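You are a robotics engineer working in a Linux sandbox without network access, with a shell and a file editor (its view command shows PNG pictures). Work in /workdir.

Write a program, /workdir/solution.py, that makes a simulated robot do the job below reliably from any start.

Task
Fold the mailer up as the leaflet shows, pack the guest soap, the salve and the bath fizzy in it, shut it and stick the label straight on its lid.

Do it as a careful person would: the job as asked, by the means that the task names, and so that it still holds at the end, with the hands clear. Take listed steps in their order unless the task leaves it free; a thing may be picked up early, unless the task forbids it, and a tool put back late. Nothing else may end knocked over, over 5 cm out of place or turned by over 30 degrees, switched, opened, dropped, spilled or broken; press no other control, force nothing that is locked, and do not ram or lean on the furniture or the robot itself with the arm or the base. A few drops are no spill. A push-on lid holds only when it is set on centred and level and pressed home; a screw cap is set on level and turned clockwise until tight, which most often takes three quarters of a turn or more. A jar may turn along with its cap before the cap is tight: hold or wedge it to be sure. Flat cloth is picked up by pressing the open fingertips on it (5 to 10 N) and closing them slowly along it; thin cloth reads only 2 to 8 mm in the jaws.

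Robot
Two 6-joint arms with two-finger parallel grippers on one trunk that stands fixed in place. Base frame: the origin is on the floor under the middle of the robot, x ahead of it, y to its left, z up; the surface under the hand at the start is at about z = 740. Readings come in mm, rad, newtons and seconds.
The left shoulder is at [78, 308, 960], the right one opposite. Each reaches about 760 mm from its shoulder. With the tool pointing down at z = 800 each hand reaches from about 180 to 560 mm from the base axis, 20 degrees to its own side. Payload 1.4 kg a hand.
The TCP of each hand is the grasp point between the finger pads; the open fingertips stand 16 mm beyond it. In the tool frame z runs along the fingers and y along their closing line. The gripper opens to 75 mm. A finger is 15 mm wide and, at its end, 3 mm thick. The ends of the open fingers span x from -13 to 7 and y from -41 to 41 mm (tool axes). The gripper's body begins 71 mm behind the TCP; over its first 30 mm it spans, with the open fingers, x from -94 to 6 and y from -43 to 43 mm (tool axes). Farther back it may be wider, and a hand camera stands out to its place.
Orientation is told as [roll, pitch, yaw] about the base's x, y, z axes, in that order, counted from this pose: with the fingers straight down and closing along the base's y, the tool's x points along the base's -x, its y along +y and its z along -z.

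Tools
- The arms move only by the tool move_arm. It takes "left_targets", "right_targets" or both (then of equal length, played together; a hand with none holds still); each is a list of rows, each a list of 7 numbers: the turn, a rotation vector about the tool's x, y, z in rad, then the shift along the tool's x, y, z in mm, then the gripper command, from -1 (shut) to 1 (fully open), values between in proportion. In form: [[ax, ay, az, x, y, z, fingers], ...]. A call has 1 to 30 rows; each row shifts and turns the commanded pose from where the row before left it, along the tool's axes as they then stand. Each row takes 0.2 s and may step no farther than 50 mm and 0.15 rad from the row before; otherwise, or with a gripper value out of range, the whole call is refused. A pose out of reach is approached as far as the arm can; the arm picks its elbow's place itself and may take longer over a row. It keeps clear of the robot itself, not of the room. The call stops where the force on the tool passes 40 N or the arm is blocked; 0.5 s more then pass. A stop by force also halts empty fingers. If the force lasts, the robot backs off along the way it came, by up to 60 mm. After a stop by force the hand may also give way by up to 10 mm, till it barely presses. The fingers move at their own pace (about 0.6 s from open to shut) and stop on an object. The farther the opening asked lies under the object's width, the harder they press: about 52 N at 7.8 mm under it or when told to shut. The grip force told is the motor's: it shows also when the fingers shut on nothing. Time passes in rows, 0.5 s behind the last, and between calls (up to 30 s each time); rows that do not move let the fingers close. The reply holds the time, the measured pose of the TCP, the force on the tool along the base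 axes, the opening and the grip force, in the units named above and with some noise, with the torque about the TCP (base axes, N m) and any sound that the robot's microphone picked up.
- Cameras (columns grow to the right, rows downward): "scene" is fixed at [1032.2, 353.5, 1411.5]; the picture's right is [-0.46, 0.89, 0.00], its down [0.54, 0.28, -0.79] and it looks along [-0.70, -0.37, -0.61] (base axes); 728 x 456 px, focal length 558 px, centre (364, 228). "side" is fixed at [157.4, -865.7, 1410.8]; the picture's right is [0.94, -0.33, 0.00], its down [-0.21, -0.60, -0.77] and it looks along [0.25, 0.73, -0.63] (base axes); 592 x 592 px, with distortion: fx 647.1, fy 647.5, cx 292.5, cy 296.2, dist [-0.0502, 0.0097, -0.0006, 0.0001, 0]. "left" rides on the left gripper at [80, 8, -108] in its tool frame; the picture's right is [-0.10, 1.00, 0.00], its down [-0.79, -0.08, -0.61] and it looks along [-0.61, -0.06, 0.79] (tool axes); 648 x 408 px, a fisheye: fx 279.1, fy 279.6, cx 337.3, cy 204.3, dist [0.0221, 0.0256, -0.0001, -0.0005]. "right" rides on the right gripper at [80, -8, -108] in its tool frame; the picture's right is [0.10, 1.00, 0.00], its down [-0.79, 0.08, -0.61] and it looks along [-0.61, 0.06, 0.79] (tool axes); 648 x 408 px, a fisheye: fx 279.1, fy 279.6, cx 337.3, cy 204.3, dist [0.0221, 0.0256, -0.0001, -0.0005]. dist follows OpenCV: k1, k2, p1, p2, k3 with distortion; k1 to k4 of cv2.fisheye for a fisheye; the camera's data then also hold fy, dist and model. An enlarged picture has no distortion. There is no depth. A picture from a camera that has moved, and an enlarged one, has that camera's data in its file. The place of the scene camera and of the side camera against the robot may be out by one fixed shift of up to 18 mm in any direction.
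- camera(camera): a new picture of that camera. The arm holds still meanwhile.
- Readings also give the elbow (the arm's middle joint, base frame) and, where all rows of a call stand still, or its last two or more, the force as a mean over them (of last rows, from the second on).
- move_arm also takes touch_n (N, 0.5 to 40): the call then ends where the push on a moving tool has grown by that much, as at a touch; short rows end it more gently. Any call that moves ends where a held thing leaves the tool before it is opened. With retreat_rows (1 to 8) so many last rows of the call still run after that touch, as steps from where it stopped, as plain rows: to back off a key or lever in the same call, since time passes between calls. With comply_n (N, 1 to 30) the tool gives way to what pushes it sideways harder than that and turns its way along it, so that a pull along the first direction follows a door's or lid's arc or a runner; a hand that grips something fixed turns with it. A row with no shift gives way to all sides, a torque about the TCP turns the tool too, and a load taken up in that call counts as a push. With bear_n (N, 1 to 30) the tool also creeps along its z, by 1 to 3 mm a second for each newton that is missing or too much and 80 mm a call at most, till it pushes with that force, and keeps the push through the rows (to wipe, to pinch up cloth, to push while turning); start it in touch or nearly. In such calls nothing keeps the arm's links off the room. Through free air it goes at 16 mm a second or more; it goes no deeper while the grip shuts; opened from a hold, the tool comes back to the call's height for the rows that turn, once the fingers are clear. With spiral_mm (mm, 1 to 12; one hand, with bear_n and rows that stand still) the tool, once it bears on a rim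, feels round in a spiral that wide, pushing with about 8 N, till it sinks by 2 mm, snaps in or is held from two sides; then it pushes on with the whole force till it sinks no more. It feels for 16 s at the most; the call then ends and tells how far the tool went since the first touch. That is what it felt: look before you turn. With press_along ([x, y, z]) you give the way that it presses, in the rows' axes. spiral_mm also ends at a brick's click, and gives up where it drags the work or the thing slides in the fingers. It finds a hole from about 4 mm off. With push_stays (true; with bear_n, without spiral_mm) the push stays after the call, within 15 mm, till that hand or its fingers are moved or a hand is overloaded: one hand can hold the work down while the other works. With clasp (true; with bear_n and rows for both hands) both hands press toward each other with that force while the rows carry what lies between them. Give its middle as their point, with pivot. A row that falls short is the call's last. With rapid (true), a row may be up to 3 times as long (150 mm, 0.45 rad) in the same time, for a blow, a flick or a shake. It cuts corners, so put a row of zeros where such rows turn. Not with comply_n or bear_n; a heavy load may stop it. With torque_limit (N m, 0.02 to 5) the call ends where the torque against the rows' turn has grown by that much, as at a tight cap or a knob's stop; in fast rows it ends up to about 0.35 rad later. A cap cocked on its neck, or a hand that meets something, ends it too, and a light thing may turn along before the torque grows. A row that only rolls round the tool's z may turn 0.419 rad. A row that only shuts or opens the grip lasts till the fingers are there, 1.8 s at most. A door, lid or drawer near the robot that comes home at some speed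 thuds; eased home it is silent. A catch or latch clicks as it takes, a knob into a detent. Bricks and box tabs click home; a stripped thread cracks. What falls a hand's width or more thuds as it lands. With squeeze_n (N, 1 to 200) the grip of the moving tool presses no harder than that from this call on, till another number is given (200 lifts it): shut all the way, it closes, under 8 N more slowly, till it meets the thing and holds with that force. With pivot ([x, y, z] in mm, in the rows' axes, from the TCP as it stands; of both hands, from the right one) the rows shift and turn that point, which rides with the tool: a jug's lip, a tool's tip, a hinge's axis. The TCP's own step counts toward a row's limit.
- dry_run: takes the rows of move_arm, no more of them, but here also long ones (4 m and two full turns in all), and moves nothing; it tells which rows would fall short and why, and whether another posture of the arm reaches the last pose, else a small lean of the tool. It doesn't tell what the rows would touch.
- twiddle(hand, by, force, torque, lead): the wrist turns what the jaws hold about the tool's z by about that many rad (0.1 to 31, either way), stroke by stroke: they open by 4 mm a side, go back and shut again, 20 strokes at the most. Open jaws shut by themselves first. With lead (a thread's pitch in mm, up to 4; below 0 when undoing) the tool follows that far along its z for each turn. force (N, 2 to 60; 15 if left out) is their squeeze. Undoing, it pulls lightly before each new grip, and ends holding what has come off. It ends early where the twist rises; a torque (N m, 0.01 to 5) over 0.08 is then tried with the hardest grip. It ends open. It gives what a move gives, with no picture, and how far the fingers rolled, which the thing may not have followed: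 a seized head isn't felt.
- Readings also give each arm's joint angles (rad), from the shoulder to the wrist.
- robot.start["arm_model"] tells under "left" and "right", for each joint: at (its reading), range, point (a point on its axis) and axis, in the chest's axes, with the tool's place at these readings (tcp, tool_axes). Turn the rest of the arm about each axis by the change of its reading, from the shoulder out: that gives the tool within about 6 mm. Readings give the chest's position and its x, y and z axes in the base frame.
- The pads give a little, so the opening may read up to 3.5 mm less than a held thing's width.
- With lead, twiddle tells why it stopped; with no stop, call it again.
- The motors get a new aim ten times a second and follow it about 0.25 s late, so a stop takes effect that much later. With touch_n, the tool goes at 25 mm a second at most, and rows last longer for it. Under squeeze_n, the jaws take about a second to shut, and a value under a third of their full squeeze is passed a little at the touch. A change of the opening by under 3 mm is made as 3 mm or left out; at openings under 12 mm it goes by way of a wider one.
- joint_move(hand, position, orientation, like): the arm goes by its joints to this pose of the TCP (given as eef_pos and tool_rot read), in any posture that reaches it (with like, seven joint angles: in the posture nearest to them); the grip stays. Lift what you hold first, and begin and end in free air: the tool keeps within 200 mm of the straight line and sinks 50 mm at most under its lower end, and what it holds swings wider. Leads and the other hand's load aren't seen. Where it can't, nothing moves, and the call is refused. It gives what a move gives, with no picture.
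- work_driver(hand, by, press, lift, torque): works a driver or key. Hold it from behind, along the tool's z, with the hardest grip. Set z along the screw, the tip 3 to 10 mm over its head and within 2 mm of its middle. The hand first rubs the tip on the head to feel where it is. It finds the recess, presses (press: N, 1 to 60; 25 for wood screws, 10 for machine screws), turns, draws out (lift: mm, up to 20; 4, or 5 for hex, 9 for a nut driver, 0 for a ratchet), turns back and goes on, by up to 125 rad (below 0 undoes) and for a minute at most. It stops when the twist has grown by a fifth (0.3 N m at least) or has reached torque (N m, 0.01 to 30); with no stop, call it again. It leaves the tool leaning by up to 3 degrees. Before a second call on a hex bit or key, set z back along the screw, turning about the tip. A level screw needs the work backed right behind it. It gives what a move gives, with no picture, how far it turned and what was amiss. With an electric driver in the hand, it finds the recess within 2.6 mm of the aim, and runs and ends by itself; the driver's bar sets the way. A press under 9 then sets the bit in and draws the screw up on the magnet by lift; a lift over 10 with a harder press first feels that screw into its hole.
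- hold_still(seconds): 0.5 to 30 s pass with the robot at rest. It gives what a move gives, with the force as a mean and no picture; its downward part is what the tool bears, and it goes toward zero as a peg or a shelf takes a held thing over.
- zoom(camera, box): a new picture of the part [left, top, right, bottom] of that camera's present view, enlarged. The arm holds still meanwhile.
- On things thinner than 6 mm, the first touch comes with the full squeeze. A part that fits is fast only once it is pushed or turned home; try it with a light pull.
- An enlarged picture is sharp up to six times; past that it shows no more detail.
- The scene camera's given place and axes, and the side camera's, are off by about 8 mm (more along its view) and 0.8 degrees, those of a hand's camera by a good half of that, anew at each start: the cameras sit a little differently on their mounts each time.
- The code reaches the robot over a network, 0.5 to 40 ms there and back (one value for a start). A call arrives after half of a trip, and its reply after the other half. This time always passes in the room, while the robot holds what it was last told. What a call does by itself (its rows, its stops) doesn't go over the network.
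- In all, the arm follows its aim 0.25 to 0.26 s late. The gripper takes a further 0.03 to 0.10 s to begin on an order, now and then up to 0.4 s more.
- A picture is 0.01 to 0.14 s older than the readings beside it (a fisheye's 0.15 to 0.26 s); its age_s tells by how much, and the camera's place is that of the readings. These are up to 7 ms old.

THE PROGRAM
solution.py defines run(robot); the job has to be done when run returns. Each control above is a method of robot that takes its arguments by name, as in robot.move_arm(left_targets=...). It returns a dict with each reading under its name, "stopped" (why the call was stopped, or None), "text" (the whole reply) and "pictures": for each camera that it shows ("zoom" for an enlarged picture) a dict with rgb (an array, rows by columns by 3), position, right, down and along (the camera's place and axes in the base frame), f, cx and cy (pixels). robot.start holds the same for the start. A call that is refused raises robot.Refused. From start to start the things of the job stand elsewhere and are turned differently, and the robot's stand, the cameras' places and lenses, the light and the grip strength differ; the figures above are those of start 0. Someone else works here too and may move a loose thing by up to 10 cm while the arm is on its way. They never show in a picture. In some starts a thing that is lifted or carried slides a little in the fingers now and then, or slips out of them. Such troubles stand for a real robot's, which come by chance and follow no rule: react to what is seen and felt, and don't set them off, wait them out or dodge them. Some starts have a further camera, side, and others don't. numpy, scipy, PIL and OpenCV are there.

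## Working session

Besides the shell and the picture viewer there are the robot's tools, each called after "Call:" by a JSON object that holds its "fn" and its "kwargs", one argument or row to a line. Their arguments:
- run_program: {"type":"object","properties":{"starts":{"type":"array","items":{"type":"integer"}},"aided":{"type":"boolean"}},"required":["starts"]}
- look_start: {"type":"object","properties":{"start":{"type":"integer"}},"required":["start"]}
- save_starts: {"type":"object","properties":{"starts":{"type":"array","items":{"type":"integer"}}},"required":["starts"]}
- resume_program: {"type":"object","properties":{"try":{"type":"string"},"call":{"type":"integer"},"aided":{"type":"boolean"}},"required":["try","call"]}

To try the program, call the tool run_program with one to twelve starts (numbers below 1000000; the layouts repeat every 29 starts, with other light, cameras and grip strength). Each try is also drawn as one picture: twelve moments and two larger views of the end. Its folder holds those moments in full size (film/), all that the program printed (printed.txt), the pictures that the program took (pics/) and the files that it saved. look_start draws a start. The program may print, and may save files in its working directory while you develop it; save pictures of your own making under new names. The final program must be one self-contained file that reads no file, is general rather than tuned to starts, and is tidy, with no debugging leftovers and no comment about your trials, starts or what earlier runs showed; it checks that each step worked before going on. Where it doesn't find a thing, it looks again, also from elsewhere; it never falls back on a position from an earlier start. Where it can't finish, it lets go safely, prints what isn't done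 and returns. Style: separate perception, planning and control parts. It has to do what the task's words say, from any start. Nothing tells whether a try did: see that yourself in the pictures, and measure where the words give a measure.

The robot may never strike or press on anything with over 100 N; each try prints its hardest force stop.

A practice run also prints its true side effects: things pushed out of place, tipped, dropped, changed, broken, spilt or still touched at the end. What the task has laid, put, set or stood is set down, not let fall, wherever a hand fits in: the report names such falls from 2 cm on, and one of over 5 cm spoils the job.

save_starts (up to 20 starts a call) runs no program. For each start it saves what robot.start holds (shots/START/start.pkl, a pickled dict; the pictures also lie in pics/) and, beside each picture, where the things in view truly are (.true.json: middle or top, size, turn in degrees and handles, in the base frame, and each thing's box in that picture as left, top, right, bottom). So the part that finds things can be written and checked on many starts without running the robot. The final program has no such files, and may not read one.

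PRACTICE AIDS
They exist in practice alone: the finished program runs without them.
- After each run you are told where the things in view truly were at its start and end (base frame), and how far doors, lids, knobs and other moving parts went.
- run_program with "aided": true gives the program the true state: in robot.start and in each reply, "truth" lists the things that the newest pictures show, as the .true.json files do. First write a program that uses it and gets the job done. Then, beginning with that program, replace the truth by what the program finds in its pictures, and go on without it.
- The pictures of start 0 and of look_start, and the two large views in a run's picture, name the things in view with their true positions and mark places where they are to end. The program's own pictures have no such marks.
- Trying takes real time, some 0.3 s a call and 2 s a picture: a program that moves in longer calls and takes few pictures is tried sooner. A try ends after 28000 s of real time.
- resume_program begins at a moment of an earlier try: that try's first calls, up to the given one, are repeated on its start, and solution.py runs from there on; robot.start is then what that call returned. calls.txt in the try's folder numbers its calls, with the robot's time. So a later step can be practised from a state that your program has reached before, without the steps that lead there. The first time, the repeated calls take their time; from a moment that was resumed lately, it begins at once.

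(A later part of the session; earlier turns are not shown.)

```bash
cd /workdir && cat > tmp/e.py <<'E'
from rep import *
rep('src/45_folds.py',"""    slant = turn_about(flat.pose[:3, 3], DOWN, outer / 3.5)
""","""    slant = turn_about(flat.pose[:3, 3], DOWN, 20)
""")
E
python tmp/e.py 2>&1 || (cd /workdir && PYTHONPATH=. python tmp/e.py); cat > exp/e58.py <<'E'
def fitall(job):
    T={}
    for c in job.rig.lenses:
        r=job.rig.robot.camera(camera=c); T.update({tname(t['name']):t for t in r['truth'] if 'now' in t})
    A={n:t['now'] for n,t in T.items()}
    free=[n for n in('front','back','lid') if n not in A]
    def res(x):
        B=pose(x[:3],rotation(x[3:6]/50))@pose((0,0,0),job.box[:3,:3]); fr=panel_frames(job.angles|A|dict(zip(free,x[6:])))
        return np.r_[np.ravel([apply(B@fr[n],[*(PANELS[n].outline.min(0)+PANELS[n].outline.max(0))/2,1.5])-T[n]['centre'] for n in T]),0.02*(x[6:]-x0[6:])]
    x0=np.r_[job.box[:3,3],0,0,0,[job.angles.get(n,0) for n in free]]; s=least_squares(res,x0)
    say('    ',{abbr(k):round(v,1) for k,v in (A|dict(zip([f+'?' for f in free],s.x[6:]))).items() if not k.startswith('right')},'rot',np.degrees(s.x[3:6]/50)@job.box[:3,:3],round(np.std(s.fun),1))
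def run(robot):
    job=begin(robot); self=job; hand='left'
    holder, scoop = OTHER[hand], scoop_wing()
    self.check_walls(hand, scoop[0])
    level = self.last[holder]
    self.go(holder, placed(turn_about((98, 0, 0), (0, 1, 0), 9), [level]))
    self.go(hand, scoop[1:3])
    self.go_both({hand: scoop[3:], holder: [level]})
    self.holds(hand)
    for i,s in enumerate(raise_wing()):
        self.go(hand,[s]); 
        if i>1: fitall(job)
        if i in(5,): peek(job,f's{i}',at=(-115,50,85),rad=50,cams=['scene','left','right'])
E
python build.py exp/e58.py runs/095_start36/ck_fold_left_side.pkl
```

```text
resume at call 290
```

Call:
{"fn": "resume_program", "kwargs": {
  "try": "095_start36",
  "call": 290,
  "aided": true
}}

```text
start 36: the program ran to its end; ended at 473 s after 40 calls; force stops 0; side effects: wj mailer right side is still touched; wj mailer right inner is still touched; wj mailer left inner is still touched; wj mailer flap is still touched; picture: runs/097_start36/film.png
truly, at the start (base frame, mm): mailer middle [421.0, -42.0, 741.0], turned -95.0 degrees; guest soap middle [693.0, 312.0, 757.0], turned -30.0 degrees; mailer inside top [425.0, -43.0, 743.0], turned -95.0 degrees; salve middle [627.0, 271.0, 756.0], turned -38.0 degrees; bath fizzy middle [657.0, 196.0, 756.0], turned 147.0 degrees; label middle [602.0, -473.0, 815.0], turned -65.0 degrees; mailer right front ear middle [328.0, -155.0, 741.0], turned to -0.0 degrees (shut 90.0, open 0.0); mailer right outer wall middle [411.0, -170.0, 741.0], turned to -0.0 degrees (shut 90.0, open 0.0); mailer front wall middle [337.0, -36.0, 741.0], turned to 0.0 degrees (shut 90.0, open 0.0); mailer right wall top middle [409.0, -202.0, 741.0], turned to 0.0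 degrees (shut 90.0, open 0.0); mailer right inner wall middle [406.0, -234.0, 741.0], turned to 0.0 degrees (shut 90.0, open 0.0); mailer left inner wall middle [437.0, 149.0, 741.0], turned to 0.0 degrees (shut 90.0, open 0.0); mailer left front ear middle [347.0, 84.0, 741.0], turned to -0.0 degrees (shut 90.0, open 0.0); mailer left wall top middle [434.0, 117.0, 741.0], turned to 0.0 degrees (shut 90.0, open 0.0); mailer right back ear middle [496.0, -169.0, 741.0], turned to 0.0 degrees (shut 90.0, open 0.0); mailer left outer wall middle [432.0, 85.0, 741.0], turned to -0.0 degrees (shut 90.0, open 0.0)
truly, at the end (base frame, mm): mailer middle [380.0, -41.0, 745.0], turned -92.0 degrees; guest soap middle [693.0, 312.0, 757.0], turned -30.0 degrees; mailer inside top [384.0, -41.0, 747.0], turned -92.0 degrees; salve middle [627.0, 271.0, 756.0], turned -38.0 degrees; bath fizzy middle [657.0, 196.0, 756.0], turned 147.0 degrees; label middle [602.0, -473.0, 815.0], turned -65.0 degrees; mailer right front ear middle [344.0, -135.0, 772.0], turned to 89.9 degrees (shut 90.0, open 0.0); mailer left inner wall middle [381.0, 50.0, 840.0], turned to 4.4 degrees (shut 90.0, open 0.0); mailer right inner wall middle [376.0, -133.0, 774.0], turned to 98.6 degrees (shut 90.0, open 0.0); mailer right outer wall middle [376.0, -139.0, 773.0], turned to 90.4 degrees (shut 90.0, open 0.0); mailer right wall top middle [376.0, -136.0, 802.0], turned to 81.9 degrees (shut 90.0, open 0.0); mailer left wall top middle [382.0, 56.0, 808.0], turned to 4.8 degrees (shut 90.0, open 0.0); mailer right back ear middle [409.0, -137.0, 773.0], turned to 89.9 degrees (shut 90.0, open 0.0); mailer left lid wing middle [445.0, 64.0, 861.0], turned to 0.1 degrees (shut 90.0, open 0.0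); mailer left outer wall middle [382.0, 57.0, 776.0], turned to 90.4 degrees (shut 90.0, open 0.0); mailer left front ear middle [350.0, 55.0, 775.0], turned to 90.0 degrees (shut 90.0, open 0.0)
truly, parts that move: mailer right front ear turns from 90 (shut) to 0 (open) degrees: -0 at the start, -0 to 89.9 on the way, 89.9 at the end; mailer right outer wall turns from 90 (shut) to 0 (open) degrees: -0 at the start, -0 to 90.4 on the way, 90.4 at the end; mailer front wall turns from 90 (shut) to 0 (open) degrees: 0 at the start, 0 to 88.4 on the way, 88.4 at the end; mailer right wall top turns from 90 (shut) to 0 (open) degrees: 0 at the start, 0 to 81.9 on the way, 81.9 at the end; mailer right inner wall turns from 90 (shut) to 0 (open) degrees: 0 at the start, 0 to 99.7 on the way, 98.6 at the end; mailer left inner wall turns from 90 (shut) to 0 (open) degrees: 0 at the start, -1.5 to 22.8 on the way, 4.4 at the end; mailer left front ear turns from 90 (shut) to 0 (open) degrees: -0 at the start, -0 to 90 on the way, 90 at the end; mailer left wall top turns from 90 (shut) to 0 (open) degrees: 0 at the start, -2 to 18.1 on the way, 4.8 at the end
```

```bash
cd /workdir && cat runs/097*/log.txt | cut -c1-220
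```

```text
#296   observe check_walls left 380,-44,-93 moved 1,0,0 back=86(86)  trim -5,0,-1 0.7s
#297 t460  R(97,-23,21) F(-3,3,-1) g8.4 |  | off 2,2,0 z15 tilt8
#298 t462  L(-190,-1,23) F(-1,-3,3) g38.7 | lt=-2 lo=-6 | off 2,2,0 z14 tilt8
#299 t464  L(-181,-2,50) F(-0,3,-0) g2.1 R(91,-24,22) F(2,-2,1) g8.4 | li=23 lt=18 lo=12 | off -1,-0,0 z3 tilt1
#301 t466  L(-181,-2,50) F(0,3,0) g2.1 |  | off -1,-0,0 z3 tilt1
#302 t467  L(-173,-1,64) F(-0,2,-3) g2.1 | li=20 lo=23 | off -1,1,1 z4 tilt1
#303 t468  L(-161,-1,79) F(-2,2,-5) g2.1 | li=16 lt=14 lo=38 lbe=82 | off -1,-0,1 z4 tilt1
     {'li': 16.2, 'lt': 13.7, 'lo': 38.3, 'lf': 0.1, 'lbe': 82.0, 'front?': (86.5), 'back?': (89.0), 'lid?': (-7.1)} rot [1.5 1.3 0.2] 0.9
#308 t469  L(-145,0,92) F(-4,-3,-2) g2.1 | li=11 ri=99 rt=81 lt=9 lo=55 lbe=85 | off -2,-0,1 z5 tilt1
     {'li': 11.0, 'lt': 9.3, 'lf': 0.1, 'lo': 55.0, 'lbe': 85.1, 'front?': (84.9), 'back?': (89.6), 'lid?': (-8.0)} rot [2.3 1.9 0.4] 1.0
#313 t471  L(-126,1,99) F(-6,-3,-2) g2.1 | li=8 lt=7 lo=69 lbe=87 | off -1,-0,2 z5 tilt1
     {'li': 8.0, 'lt': 6.9, 'lf': 0.1, 'lo': 68.8, 'lbe': 87.0, 'front?': (86.3), 'back?': (89.7), 'lid?': (-7.8)} rot [2.5 1.5 0.8] 0.9
#318 t472  L(-108,2,105) F(-6,-2,-3) g2.1 | li=5 lt=5 lo=81 lfe=89 | off -1,-1,2 z5 tilt2
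     {'li': 5.4, 'lt': 4.6, 'lf': 0.1, 'lo': 81.2, 'lfe': 88.7, 'front?': (86.2), 'back?': (87.5), 'lid?': (-4.3)} rot [2.6 1.9 1.2] 0.8
#326 t473  L(-89,3,104) F(-10,-2,-3) g2.1 | lo=90 | off 1,-1,2 z4 tilt1
     {'li': 4.4, 'lt': 4.8, 'lf': 0.1, 'lo': 90.4, 'lfe': 90.0, 'front?': (86.8), 'back?': (87.8), 'lid?': (-5.0)} rot [2.5 1.4 1.3] 0.8
```

```bash
cd /workdir && cat > tmp/e.py <<'E'
from rep import *
rep('src/45_folds.py',"""def holding_wing(outer, bend, opening=0.0):
""","""def holding_wing(outer, bend, opening=0.0, slant=20.0):
""","""    slant = turn_about(flat.pose[:3, 3], DOWN, 20)
    return flat.but(pose=inner_wall(outer, bend) @ slant @ flat.pose, force=-RIGHTWARD * outer / 30)
""","""    return flat.but(pose=inner_wall(outer, bend) @ turn_about(flat.pose[:3, 3], DOWN, slant) @ flat.pose,
                    force=-RIGHTWARD * outer / 30)
""","""def raise_wing():
    return [holding_wing(outer, bend) for outer, bend in np.linspace((12, 42), (92, 8), 7)]
""","""def raise_wing(twist=0.0):
    \"\"\"With a twist, the hand leans the box back by that many degrees on the way.\"\"\"
    return [holding_wing(*hold) for hold in np.linspace((12, 42, 0, 20), (92, 8, 0, 20 - twist), 7)]
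""")
rep('src/55_worker.py','''    def held_up(self, hand):
        """By how much (mm) something keeps a hand above its last waypoint."""
        self.rig.wait()
        return self.rig.tip(hand)[2, 3] - TABLE_Z - self.last[hand].pose[2, 3]
''','''    def held_off(self, hand, direction):
        """By how much (mm) something keeps a hand from its last waypoint, in this direction."""
        self.rig.wait()
        return (self.here(hand).pose - self.last[hand].pose)[:3, 3] @ direction
''')
rep('src/60_job.py','self.held_up("right") > 8','self.held_off("right", -DOWN) > 8',
'''        self.go(hand, raise_wing())
''','''        for attempt in attempts(f"the {hand} wing doesn't get past the lid's flap"):
            with contextlib.suppress(Blocked):
                self.go(hand, raise_wing(12 * attempt))
            if self.held_off(hand, RIGHTWARD) < 9:
                break
            self.go(hand, raise_wing(12 * attempt)[4::-1])
''')
rep('exp/dev.py','''_held=Worker.held_up
def held_up(job,hand): r=_held(job,hand); say('    held_up',round(r,1)); return r
Worker.held_up=held_up''','''_held=Worker.held_off
def held_off(job,hand,d): r=_held(job,hand,d); say('    held_off',round(r,1)); return r
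Worker.held_off=held_off''')
E
PYTHONPATH=. python tmp/e.py; grep -ah "raise_side [LR]([-0-9]*,[-0-9]*,1[01][0-9])" runs/09[35]*/log.txt | grep -av 'g20\|g19' | sed 's/.*raise_side .(-\?\([0-9]*\),.*/\1/' | sort -n | uniq -c | tr '\n' ';'; cat src/47_pack.py src/32_things.py; cat tmp/t8.py
```

```text
      7 87;      3 88;     15 89;      8 90;      5 91;      1 92;      2 93;      1 94;      1 104;      1 105;LABEL_SPOT = pose((21, 1, 60))


def holding_label(tilt, slant, heading, opening=0.0):
    """Fingers round the near end of a label that lies at the origin; they bend that end up by `tilt`."""
    spot = np.array([slant / 4, -33, 0])
    flat = Waypoint(spot, heading, (0, -90), opening)
    return flat.but(pose=turn_about((0, -22, 0), RIGHTWARD, -tilt) @ turn_about(spot, -DOWN, slant) @ flat.pose)


def hanging_label(hold):
    """The frame of the held label, which droops a little, in that of the fingertips."""
    return moved(inverse(holding_label(6, *hold[1:]).pose), 0, 0, 0, -6.5, -14)


def label_balls(hold):
    """Balls round the held label's free end, in the frame of the fingertips."""
    return [(*apply(hanging_label(hold), (x, 40, 0)), 10) for x in (-25, 0, 25)]


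def plan_label(room, label, box):
    """The room (mm) that the right arm has, and its holds on the label at the feeder and on the lid."""
    def room_to_take(hold):
        return min(room.margin("right", label @ step.pose) for step in take_label(hold)[:3:2])

    def room_to_lay(hold):
        stroke = placed(LABEL_SPOT, leave_label(lay_label(hold)[-1]))[1:]
        over_lid = box_distance(finger_edges(stroke[0].pose, stroke[0].opening), 0, (98, 57, 60)).min()
        return min(14 + 3 * over_lid, *(room.margin("right", box @ step.pose) for step in stroke))

    def best_hold(room_to, turn):
        return max((min(22, room_to((tilt, *turn))) - tilt / 4, (tilt, *turn)) for tilt in range(24, 55, 6))

    options = [(best_hold(room_to_take, turn), best_hold(room_to_lay, turn))
               for turn in itertools.product(range(-40, 41, 10), (0, 180))]
    (first, take), (second, lay) = max(options, key=lambda holds: holds[0][0] + holds[1][0] - abs(holds[0][1][1]) / 20)
    return min(first + take[0] / 4, second + lay[0] / 4), take, lay


def take_label(hold):
    around = holding_label(*hold, 28).but((0, 3, -5))
    pinch = holding_label(*hold).but((0, 4, 2))
    return [around.but((0, -35, 8)), around, pinch, pinch, pinch.but((0, 0, 25)), pinch.but((0, -5, 75))]


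def lay_label(hold):
    """The hanging label's far end meets the lid first, and the rest is rolled down from there."""
    pinch = holding_label(*hold)
    origin = pinch.but(-pinch.pose[:3, 3] * (0, 1, 1))
    stroke = [origin.but((0, 45 - 77.5 * cosd(slope), 77.5 * sind(slope))) for slope in np.linspace(hold[0] + 16, 9, 6)]
    return [stroke[0].but((0, 0, 25)), *stroke]


def leave_label(pinch):
    apart = pinch.but(opening=12)
    return [apart, apart, apart.but((0, -32, 0))]


def dab(y):
    """The left hand's fingertips press the label down at one spot."""
    touch = Waypoint(apply(LABEL_SPOT, (0, y, 0)) * (-1, 1, 1), -10, (44, 16)).against(DOWN)
    return [touch.but((0, 0, 10)), touch.but(force=10 * DOWN), touch.but(force=10 * DOWN), touch.but((0, 0, 10))]


def nudge():
    """A push on the end of the front wall turns the shut box a little."""
    touch = Waypoint((85, -62, 30), 0, (10, -20))
    return [touch.but(shift) for shift in ((0, -20, 60), (0, -15, 0), (0, 25, 0), (0, -10, 0), (0, -20, 60))]


def rim(corners, z, step=12.0):
    """Points along a level polygon, so close that a fisheye doesn't bend the lines between them."""
    corners = np.asarray(corners, float)
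    points = np.vstack([np.linspace(a, b, 1 + int(np.linalg.norm(b - a) / step), endpoint=False)
                        for a, b in zip(corners, np.roll(corners, -1, 0))])
    return np.c_[points, np.full(len(points), z)]


def rectangle(x, y):
    return [(x, y), (-x, y), (-x, -y), (x, -y)]


class Silhouette:
    """Tells how well a body, given as rims, covers what has its colours in some pictures."""

    def __init__(self, views, colours):
        self.views = [(view, view.evidence(*colours)) for view in views]

    def covered(self, rims):
        points, ends = np.vstack(rims), np.cumsum([len(points) for points in rims])[:-1]
        for view, evidence in self.views:
            mask = np.zeros(evidence.shape, np.uint8)
            for pixels in np.split(np.round(16 * view.pixels(points)).astype(np.int32), ends):
                cv2.fillPoly(mask, [pixels], 1, shift=4)
            yield evidence[mask.view(bool)]

    def score(self, rims):
        return sum(values.sum() for values in self.covered(rims))

    def share(self, rims):
        """How much of what the body covers, but for what hides it, has its colours."""
        values = np.concatenate(list(self.covered(rims)))
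        return (values > 0).sum() / max(np.count_nonzero(values), len(values) / 3, 100)


def climb(merit, start, steps, halvings=4):
    """The top of a function, found by steps along each axis that get ever shorter."""
    best, top = np.array(start, float), merit(np.array(start, float))
    for scale in 0.5 ** np.arange(halvings + 1):
        origin = None
        while origin is not best:
            origin = best
            for step in [*np.diag(steps), *-np.diag(steps), None]:
                trial = 2 * best - origin if step is None else best + scale * step
                value = merit(trial)
                if value > top:
                    best, top = trial, value
    return best


def moved(frame, x, y, turn, rise=0.0, tilt=0.0):
    return frame @ pose((x, y, rise), rotation(np.radians([tilt, 0, turn])))


DISC = arc(0, 0, 24, 0, 345, 24)
LABEL = [rim(rectangle(30, 45), 0)]
# For each thing: its colours and those round it, its rims, and the steps by which it may be `moved`.
LOOKS = {"guest soap": (("pink white pale grey", "wood"), [rim(rectangle(35, 24), z) for z in range(0, 25, 3)], (8, 8, 8)),
         "salve": (("white pale grey", "wood"), [rim(DISC, 22)], (8, 8, 0)),
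         "bath fizzy": (("green", "wood"), [rim(DISC, z) for z in range(1, 23, 3)], (8, 8, 0)),
         "label": (("white", "wood pale grey black"), LABEL, (8, 8, 8)),
         "loose label": (("white pale", "wood teal"), LABEL, (6, 6, 6))}


def fit_thing(views, name, guess, turns=(0,)):
    """A good's or the label's frame, from its outline near a guess; None if it doesn't show there."""
    colours, rims, steps = LOOKS[name]
    silhouette = Silhouette(views, colours)

    def body(change, scale=1.0):
        return [apply(moved(guess, *change), points * (scale, scale, 1)) for points in rims]

    def merit(change):
        return silhouette.score(body(change)) if np.hypot(*change[:2]) < 30 else -np.inf

    best = max((climb(merit, turn * np.eye(len(steps))[2], steps) for turn in turns), key=merit)
    stands_out = silhouette.share(body(best)) > max(0.62, silhouette.share(body(best, 1.45)) + 0.27)
    return moved(guess, *best) if stands_out else None


def sight_thing(view, name, guess):
    """The frame nearest to a guess that lies on a camera's line of sight to a thing; None if it doesn't show."""
    seen = fit_thing([view], name, guess)
    if seen is None:
        return None
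    shift, ray = (seen - guess)[:3, 3], unit((seen - view.pose)[:3, 3])
    return pose(shift - (shift @ ray) * ray) @ guess


def find_goods(views, names, region):
    """The frames of those of these goods that the pictures show in a region, near each other."""
    def allowed(points):
        spans = [np.linalg.norm((points - frame[:3, 3])[..., :2], axis=-1) for frame in goods.values()]
        return np.all([region(points), *((span > 40) & (span < 300) for span in spans)], 0)

    goods = {}
    for name, colour, radius in (("bath fizzy", "green", 22), ("guest soap", "pink", 40), ("salve", "white", 20)):
        if name in names:
            guess = find_shape(views, (colour, "wood"), lambda points: np.linalg.norm(points, axis=-1) - radius,
                               TRAY_FLOOR + 20, allowed=allowed) @ pose((0, 0, TRAY_FLOOR))
            frame = fit_thing(views, name, guess, (0, 45, 90, 135) if name == "guest soap" else (0,))
            if frame is not None:
                goods[name] = frame
    return goods


def find_label(views):
    guess = find_shape(views, ("white", "pale grey black"), lambda points: box_distance(points, 0, (30, 45)), LABEL_HEIGHT,
                       range(-150, -29, 10), lambda points: box_distance(points[..., :2], (465, -425), (265, 225)) < 0)
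    frame = fit_thing(views, "label", guess @ pose((0, 0, LABEL_HEIGHT)))
    return {} if frame is None else {"label": frame}


def find_table_edge(views, blank):
    """The x at which the table begins: most pictures show bright wood behind it and something darker before it."""
    near = apply(blank, mailer_points({}))[:, 0].min()
    grid, votes = table_grid(4)[:55, 120:235] + (near - 120, 0, 0), 0.0
    for view in views:
        pixels = view.pixels(grid)
        bright, kind = (sample(image, pixels) for image in (view.rgb[..., 1], view.evidence("wood", "teal")))
        open_to_view = view.shows(pixels) & (kind > -0.1)
        votes += ((bright[4:] > 1.3 * bright[:-4]) & (kind[4:] > 0.9) & open_to_view[:-4] & open_to_view[4:]).sum(1)
    return grid[2 + ndimage.gaussian_filter1d(votes, 1.5).argmax(), 0, 0]


def find_leaflet(views, blank):
    """The frame at the foot of the white board that stands behind the blank."""
    middle = (apply(blank, PANELS["tuck"].samples)[:, 0].max() + 280, blank[1, 3])
    return find_shape(views, ("white pale grey", "wood"), lambda points: box_distance(points, (0, 15), (205, 15)),
                      0, range(-110, -69, 2), lambda points: box_distance(points[..., :2], middle, (300, 250)) < 0)


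from vw import *
import re
ims=[]; out=[]
for s in (19,29,32,34,38,41,45,46):
    d=f'runs/093_start{s}'; hold=eval(re.findall(r'plan_label (\(.*\)) ',open(d+'/log.txt').read())[-3])[2]
    v=[v for v in load(d,'fetch_label') if v.obs is None][-1]; v.rgb=(v.rgb*v.gain).astype(np.float32)
    g=v.tips['right'][0]@hanging_label(hold); f=fit_thing([v],'loose label',g)
    T={t['name']:t for t in v.truth}; t=T.get('label'); tt=None if t is None else (apply(inverse(g)@v.gauge,t['centre']).round(1),round(t['yaw']+place_of(v.gauge)[2]-place_of(g)[2],1),t.get('tilt'))
    print(s,hold,place_of(inverse(g)@f),tt); out.append((s,hold,v,g))
    px=v.pixels(apply(g,LABEL[0])); c=px.mean(0).astype(int); im=cv2.resize(np.clip(v.rgb,0,255).astype(np.uint8),None,fx=3,fy=3,interpolation=cv2.INTER_CUBIC)
    for fr,col in((g,(255,0,0)),(f,(0,0,255))): cv2.polylines(im,[np.round(3*v.pixels(apply(fr,LABEL[0]))+1).astype(np.int32)],True,col)
    im=np.pad(im,((300,300),(300,300),(0,0))); ims.append(im[3*c[1]+60:3*c[1]+540,3*c[0]+30:3*c[0]+570])
montage(ims,4,400); pickle.dump(out,open('tmp/held.pkl','wb'))
```

```bash
cd /workdir && cat > exp/e59.py <<'E'
_rw=raise_wing
def raise_wing(twist=0.0): return _rw(twist or -23)
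def run(robot): steps(begin(robot),'pack')
E
python build.py exp/e59.py runs/095_start36/ck_fold_left_side.pkl; sed -i 's/(19,29,32,34,38,41,45,46)/(48,30,35,37,39,42,47,58,60,62)/; s/093_start/095_start/; s/montage(ims,4,400)/montage(ims,5,340)/' tmp/t8.py; ./py tmp/t8.py; python build.py exp/e59.py runs/095_start36/ck_fold_left_side.pkl
```

```text
resume at call 290
48 (36, -20, 0) [-1.5 -4.5 -0.8] (array([-0.3, -2.1,  0.6]), np.float64(0.3), 42)
30 (36, -20, 0) [ 2.3 -3.  -2.2] (array([-0.5, -3.8, -1.5]), np.float64(-0.5), 43)
35 (36, 20, 180) [ 2.2  2.6 -2.3] (array([1.3, 1.7, 0.3]), np.float64(-0.6), 43)
37 (36, 30, 180) [ 2.2  6.4 -3. ] (array([1.2, 4.5, 1.3]), np.float64(-1.2), 42)
39 (36, -30, 0) [-3.8 -3.  -0.4] (array([-4.2, -1.1, -0.3]), np.float64(0.9), 43)
42 (36, 30, 180) [ 0.8  9.  -1.5] (array([-3.7,  0.3,  0.2]), np.float64(0.4), 43)
47 (36, 0, 0) [ 5.2  0.8 -2.6] (array([ 0.6, -3.1,  1.2]), np.float64(-0.8), 42)
58 (36, -30, 0) [-0.8 -3.7 -2.6] (array([-2.4, -2.4, -0.8]), np.float64(-1.1), 41)
60 (36, -10, 0) [-1.5 -3.  -2.3] (array([-4.1, -5.8, -0.9]), np.float64(1.0), 42)
62 (36, -20, 0) [ 1.5 -3.  -0.8] (array([ 1.5, -0.9, -1.3]), np.float64(-0.2), 42)
resume at call 290
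```

Call:
{"fn": "resume_program", "kwargs": {
  "try": "095_start36",
  "call": 290,
  "aided": true
}}

```text
start 36: the program ran to its end; ended at 506 s after 35 calls; force stops 0; side effects: none; picture: runs/098_start36/film.png
truly, at the start (base frame, mm): mailer middle [421.0, -42.0, 741.0], turned -95.0 degrees; guest soap middle [693.0, 312.0, 757.0], turned -30.0 degrees; mailer inside top [425.0, -43.0, 743.0], turned -95.0 degrees; salve middle [627.0, 271.0, 756.0], turned -38.0 degrees; bath fizzy middle [657.0, 196.0, 756.0], turned 147.0 degrees; label middle [602.0, -473.0, 815.0], turned -65.0 degrees; mailer right front ear middle [328.0, -155.0, 741.0], turned to -0.0 degrees (shut 90.0, open 0.0); mailer right outer wall middle [411.0, -170.0, 741.0], turned to -0.0 degrees (shut 90.0, open 0.0); mailer front wall middle [337.0, -36.0, 741.0], turned to 0.0 degrees (shut 90.0, open 0.0); mailer right wall top middle [409.0, -202.0, 741.0], turned to 0.0 degrees (shut 90.0, open 0.0); mailer right inner wall middle [406.0, -234.0, 741.0], turned to 0.0 degrees (shut 90.0, open 0.0); mailer left inner wall middle [437.0, 149.0, 741.0], turned to 0.0 degrees (shut 90.0, open 0.0); mailer left front ear middle [347.0, 84.0, 741.0], turned to -0.0 degrees (shut 90.0, open 0.0); mailer left wall top middle [434.0, 117.0, 741.0], turned to 0.0 degrees (shut 90.0, open 0.0); mailer right back ear middle [496.0, -169.0, 741.0], turned to 0.0 degrees (shut 90.0, open 0.0); mailer left outer wall middle [432.0, 85.0, 741.0], turned to -0.0 degrees (shut 90.0, open 0.0)
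truly, at the end (base frame, mm): mailer middle [380.0, -47.0, 741.0], turned -94.0 degrees; guest soap middle [693.0, 312.0, 757.0], turned -30.0 degrees; mailer inside top [384.0, -47.0, 743.0], turned -94.0 degrees; salve middle [627.0, 271.0, 756.0], turned -38.0 degrees; bath fizzy middle [657.0, 196.0, 756.0], turned 147.0 degrees; label middle [602.0, -473.0, 815.0], turned -65.0 degrees; mailer right lid wing middle [430.0, -159.0, 855.0], turned to 3.7 degrees (shut 90.0, open 0.0); mailer right wall top middle [373.0, -142.0, 800.0], turned to 81.6 degrees (shut 90.0, open 0.0); mailer right front ear middle [341.0, -139.0, 770.0], turned to 89.5 degrees (shut 90.0, open 0.0); mailer right outer wall middle [373.0, -145.0, 771.0], turned to 89.6 degrees (shut 90.0, open 0.0); mailer right inner wall middle [373.0, -138.0, 772.0], turned to 97.6 degrees (shut 90.0, open 0.0); mailer right back ear middle [405.0, -144.0, 770.0], turned to 89.5 degrees (shut 90.0, open 0.0); mailer tuck flap middle [443.0, -51.0, 935.0], turned to -0.1 degrees (shut 90.0, open 0.0); mailer lid middle [440.0, -51.0, 854.0], turned to -0.9 degrees (shut 90.0, open 0.0); body wash bottle middle [299.0, 618.0, 1155.0], turned 3.0 degrees; body lotion bottle middle [299.0, 616.0, 842.0], turned 0.0 degrees
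truly, parts that move: mailer right front ear turns from 90 (shut) to 0 (open) degrees: -0 at the start, -0 to 89.9 on the way, 89.5 at the end; mailer right outer wall turns from 90 (shut) to 0 (open) degrees: -0 at the start, -0 to 90.4 on the way, 89.6 at the end; mailer front wall turns from 90 (shut) to 0 (open) degrees: 0 at the start, 0 to 88.4 on the way, 88.4 at the end; mailer right wall top turns from 90 (shut) to 0 (open) degrees: 0 at the start, 0 to 81.7 on the way, 81.6 at the end; mailer right inner wall turns from 90 (shut) to 0 (open) degrees: 0 at the start, 0 to 99.7 on the way, 97.6 at the end; mailer left inner wall turns from 90 (shut) to 0 (open) degrees: 0 at the start, -1.5 to 110.7 on the way, 99.6 at the end; mailer left front ear turns from 90 (shut) to 0 (open) degrees: -0 at the start, -0 to 90 on the way, 89.5 at the end; mailer left wall top turns from 90 (shut) to 0 (open) degrees: 0 at the start, -2.1 to 99.3 on the way, 79.6 at the end
```

```bash
cd /workdir && ./lg.sh 098 36
```

```text
#296   observe check_walls left 380,-44,-93 moved 1,0,0 back=86(86)  trim -5,1,-1
#297 raise_side R(97,-23,21) F(-3,3,-1) g8.4 | off 2,2,0 z15 tilt8
#298 raise_side L(-190,0,22) F(-1,1,0) g38.7 | lt=-2 lo=-6 | off 2,2,0 z14 tilt8
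#299 raise_side L(-181,-1,50) F(0,-1,0) g2.1 R(91,-23,22) F(2,-2,1) g8.4 | li=22 lt=18 lo=12 | off -2,0,0 z3 tilt1
#301 raise_side L(-93,2,105) F(-8,2,-1) g2.1 | li=5 ri=99 rt=82 lt=6 lo=90 lfe=90 | off 1,6,2 z7 tilt7
    held_off 4.4
#303 held L(-93,2,106) F(-5,3,0) g2.1 R(95,-19,23) F(3,-3,5) g8.7 | off 1,6,2 z7 tilt7
#304 raise_side L(-154,-10,121) F(1,0,-3) g20.1 | li=9 | off 3,1,0 z2 tilt0
#310   observe check_walls left 381,-45,-94 moved 1,0,-1 back=86(87)  trim -1,4,3
#311 roll_side L(-84,-16,36) F(-5,-3,5) g31.5 | lt=99 li=39 lbe=90 | off 4,1,1 z2 tilt1
#312 roll_side L(-87,-17,27) F(-4,-3,4) g27.9 | li=54 | off 4,1,1 z2 tilt1
#313 roll_side L(-89,-17,27) F(-3,-2,1) g21.0 | li=73 lt=90 | off 6,0,1
   !![314] stopped in row 1 (left hand): the held thing left the tool; 
#314 roll_side L(-92,-18,28) F(0,1,0) g14.7 | li=96 lt=75 | off 6,-1,1
   !![316] stopped in row 2 (left hand): the held thing left the tool; 
#316 roll_side L(-96,-18,27) F(-1,0,3) g8.4 | li=111 lt=69 | off 6,-1,1
#318 roll_side L(-96,-18,27) F(1,0,8) g8.4 | off 6,-1,1
#320 seat_side L(-95,-19,26) F(-5,-5,12) g9.0 | off 6,-1,1
   !![321] heard: click, click
#321 seat_side L(-95,-19,24) F(0,-2,19) g9.3 | li=101 lt=80 | off 6,-1,1
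#322 let_go L(-97,-20,102) F(1,0,-2) g45.0 | off 6,-1,1
#323 let_go R(101,-27,98) F(0,1,-4) g29.4 | off 6,-1,1
===== pack call 325
FINISHED
```

View /workdir/tmp/m.png

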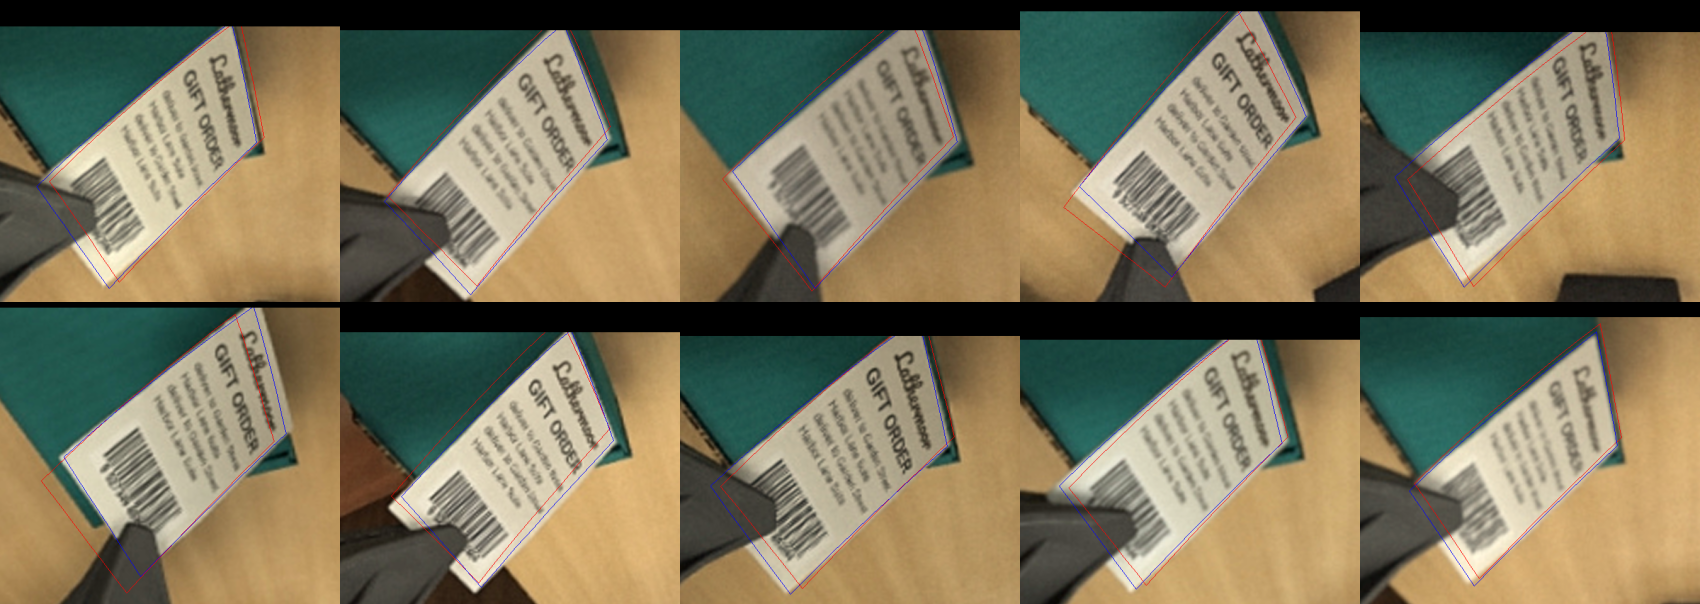

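```bash
cd /workdir && cat > tmp/e.py <<'E'
from rep import *
rep('src/60_job.py','''                return placed(moved(LABEL_SPOT, *place_of(inverse(seen) @ hanging)), lay_label(hold))
''','''                return placed(label_aim(inverse(seen) @ hanging), lay_label(hold))
''')
rep('src/47_pack.py','''def plan_label(''','''def label_aim(slip):
    """Where to aim a label that has slid in the fingers; a slip within the measuring error counts little."""
    change = place_of(slip)
    return moved(LABEL_SPOT, *change * np.minimum(1, np.abs(change) / (14, 14, 7)) ** 2)


def plan_label(''')
E
PYTHONPATH=. python tmp/e.py; cat > exp/e59.py <<'E'
_rw=raise_wing; _hw=holding_wing
def holding_wing(outer,bend,opening=0.0,slant=None): return _hw(outer,bend,opening,outer/3.5 if slant is None else slant)
def raise_wing(twist=0.0): return _rw(twist) if twist else [holding_wing(outer, bend) for outer, bend in np.linspace((12, 42), (92, 8), 7)]
_ho=Worker.held_off
def ho(job,h,d):
    r=_ho(job,h,d)
    if r>9: peek(job,'jam',at=(-115,50,85),rad=45,cams=['scene','left','right']); peek(job,'jam',at=(0,0,130),rad=260,cams=['scene','side'])
    return r
Worker.held_off=ho
def run(robot): steps(begin(robot),'pack')
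E
python build.py exp/e59.py runs/095_start36/ck_fold_left_side.pkl
```

```text
resume at call 290
```

Call:
{"fn": "resume_program", "kwargs": {
  "try": "095_start36",
  "call": 290,
  "aided": true
}}

```text
start 36: the program ran to its end; ended at 493 s after 38 calls; force stops 0; side effects: wj mailer right side is still touched; wj mailer right inner is still touched; wj mailer left inner is still touched; picture: runs/099_start36/film.png
truly, at the start (base frame, mm): mailer middle [421.0, -42.0, 741.0], turned -95.0 degrees; guest soap middle [693.0, 312.0, 757.0], turned -30.0 degrees; mailer inside top [425.0, -43.0, 743.0], turned -95.0 degrees; salve middle [627.0, 271.0, 756.0], turned -38.0 degrees; bath fizzy middle [657.0, 196.0, 756.0], turned 147.0 degrees; label middle [602.0, -473.0, 815.0], turned -65.0 degrees; mailer right front ear middle [328.0, -155.0, 741.0], turned to -0.0 degrees (shut 90.0, open 0.0); mailer right outer wall middle [411.0, -170.0, 741.0], turned to -0.0 degrees (shut 90.0, open 0.0); mailer front wall middle [337.0, -36.0, 741.0], turned to 0.0 degrees (shut 90.0, open 0.0); mailer right wall top middle [409.0, -202.0, 741.0], turned to 0.0 degrees (shut 90.0, open 0.0); mailer right inner wall middle [406.0, -234.0, 741.0], turned to 0.0 degrees (shut 90.0, open 0.0); mailer left inner wall middle [437.0, 149.0, 741.0], turned to 0.0 degrees (shut 90.0, open 0.0); mailer left front ear middle [347.0, 84.0, 741.0], turned to -0.0 degrees (shut 90.0, open 0.0); mailer left wall top middle [434.0, 117.0, 741.0], turned to 0.0 degrees (shut 90.0, open 0.0); mailer right back ear middle [496.0, -169.0, 741.0], turned to 0.0 degrees (shut 90.0, open 0.0); mailer left outer wall middle [432.0, 85.0, 741.0],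 turned to -0.0 degrees (shut 90.0, open 0.0)
truly, at the end (base frame, mm): mailer middle [385.0, -41.0, 747.0], turned -91.0 degrees; guest soap middle [693.0, 312.0, 757.0], turned -30.0 degrees; salve middle [627.0, 271.0, 756.0], turned -38.0 degrees; bath fizzy middle [657.0, 196.0, 756.0], turned 147.0 degrees; label middle [602.0, -473.0, 815.0], turned -65.0 degrees; mailer right front ear middle [350.0, -135.0, 773.0], turned to 89.7 degrees (shut 90.0, open 0.0); mailer left inner wall middle [385.0, 138.0, 781.0], turned to 25.0 degrees (shut 90.0, open 0.0); mailer right inner wall middle [382.0, -132.0, 777.0], turned to 91.2 degrees (shut 90.0, open 0.0); mailer right outer wall middle [382.0, -139.0, 777.0], turned to 90.1 degrees (shut 90.0, open 0.0); mailer right wall top middle [380.0, -135.0, 805.0], turned to 89.4 degrees (shut 90.0, open 0.0); mailer left wall top middle [387.0, 118.0, 757.0], turned to 17.8 degrees (shut 90.0, open 0.0); mailer right back ear middle [414.0, -136.0, 779.0], turned to 89.7 degrees (shut 90.0, open 0.0); mailer left outer wall middle [387.0, 86.0, 751.0], turned to 10.7 degrees (shut 90.0, open 0.0); mailer front wall middle [326.0, -40.0, 771.0], turned to 88.5 degrees (shut 90.0, open 0.0); mailer left back ear middle [418.0, 59.0, 776.0], turned to 79.7 degrees (shut 90.0, open 0.0); mailer left front ear middle [352.0, 56.0, 771.0], turned to 86.8 degrees (shut 90.0, open 0.0)
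truly, parts that move: mailer right front ear turns from 90 (shut) to 0 (open) degrees: -0 at the start, -0 to 90 on the way, 89.7 at the end; mailer right outer wall turns from 90 (shut) to 0 (open) degrees: -0 at the start, -0 to 90.5 on the way, 90.1 at the end; mailer front wall turns from 90 (shut) to 0 (open) degrees: 0 at the start, 0 to 88.5 on the way, 88.5 at the end; mailer right wall top turns from 90 (shut) to 0 (open) degrees: 0 at the start, 0 to 94.1 on the way, 89.4 at the end; mailer right inner wall turns from 90 (shut) to 0 (open) degrees: 0 at the start, 0 to 99.7 on the way, 91.2 at the end; mailer left inner wall turns from 90 (shut) to 0 (open) degrees: 0 at the start, -1.7 to 25 on the way, 25 at the end; mailer left front ear turns from 90 (shut) to 0 (open) degrees: -0 at the start, -0 to 86.8 on the way, 86.8 at the end; mailer left wall top turns from 90 (shut) to 0 (open) degrees: 0 at the start, -2.3 to 17.8 on the way, 17.8 at the end
```

```bash
cd /workdir && ./lg.sh 099 36 | head -24; ls runs/099*/
```

```text
#296   observe check_walls left 380,-44,-93 moved 1,0,0 back=86(86)  trim -5,1,-1
#297 raise_side R(97,-24,21) F(-1,1,2) g8.4 | off 2,1,0 z15 tilt8
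#298 raise_side L(-190,0,23) F(-2,0,3) g38.7 | li=-2 lt=-2 lo=-6 | off 2,1,0 z15 tilt8
#299 raise_side L(-181,0,50) F(0,5,0) g2.1 R(92,-23,22) F(3,-2,1) g8.4 | li=22 lt=18 lo=13 | off -2,2,0 z3 tilt1
#301 raise_side L(-105,14,119) F(-27,4,16) g5.1 | li=21 ri=88 rt=92 lt=15 lo=59 lbe=86 | off 8,12,-1 z18 tilt9
    held_off 16.2
#308 raise_side L(-177,13,53) F(1,-6,4) g2.1 | ri=91 rt=90 lo=19 lbe=80 | off 0,2,-4 z2 tilt1
#309 raise_side L(-102,21,118) F(-24,1,18) g5.7 | li=16 ri=86 rt=94 lt=11 lo=65 lbe=87 | off 2,7,-5 z14 tilt7
    held_off 12.9
#316 raise_side L(-180,-11,49) F(0,0,4) g2.1 | li=22 ri=93 rt=88 lt=16 lo=15 lbe=80 | off 0,2,3 z4 tilt2
#317 raise_side L(-101,20,119) F(-24,0,19) g5.1 | li=13 ri=88 rt=92 lt=9 lo=68 lbe=87 | off 1,9,-6 z14 tilt7
    held_off 12.1
#324 raise_side L(-180,-12,47) F(-2,-1,5) g2.1 | li=25 ri=91 rt=89 lt=18 lo=11 lbe=80 | off 0,4,3 z6 tilt4
FAILED fold_left_side the left wing doesn't get past the lid's flap
#324 at L(-180,-12,47) F(-2,-1,5) g2.1 R(94,-17,23) F(4,-3,1) g8.7 | off 0,4,3 z6 tilt4
calls.txt
film
film.png
log.txt
p01_jam.png
p02_jam.png
p03_jam.png
p04_jam.png
p05_jam.png
p06_jam.png
p07_fail.png
pics
printed.txt
solution.py
views.pkl
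```

```bash
cd /workdir && python tmp/mm.py 1 1500 runs/099*/p03_jam.png runs/099*/p04_jam.png
```

```text
(no output)
```

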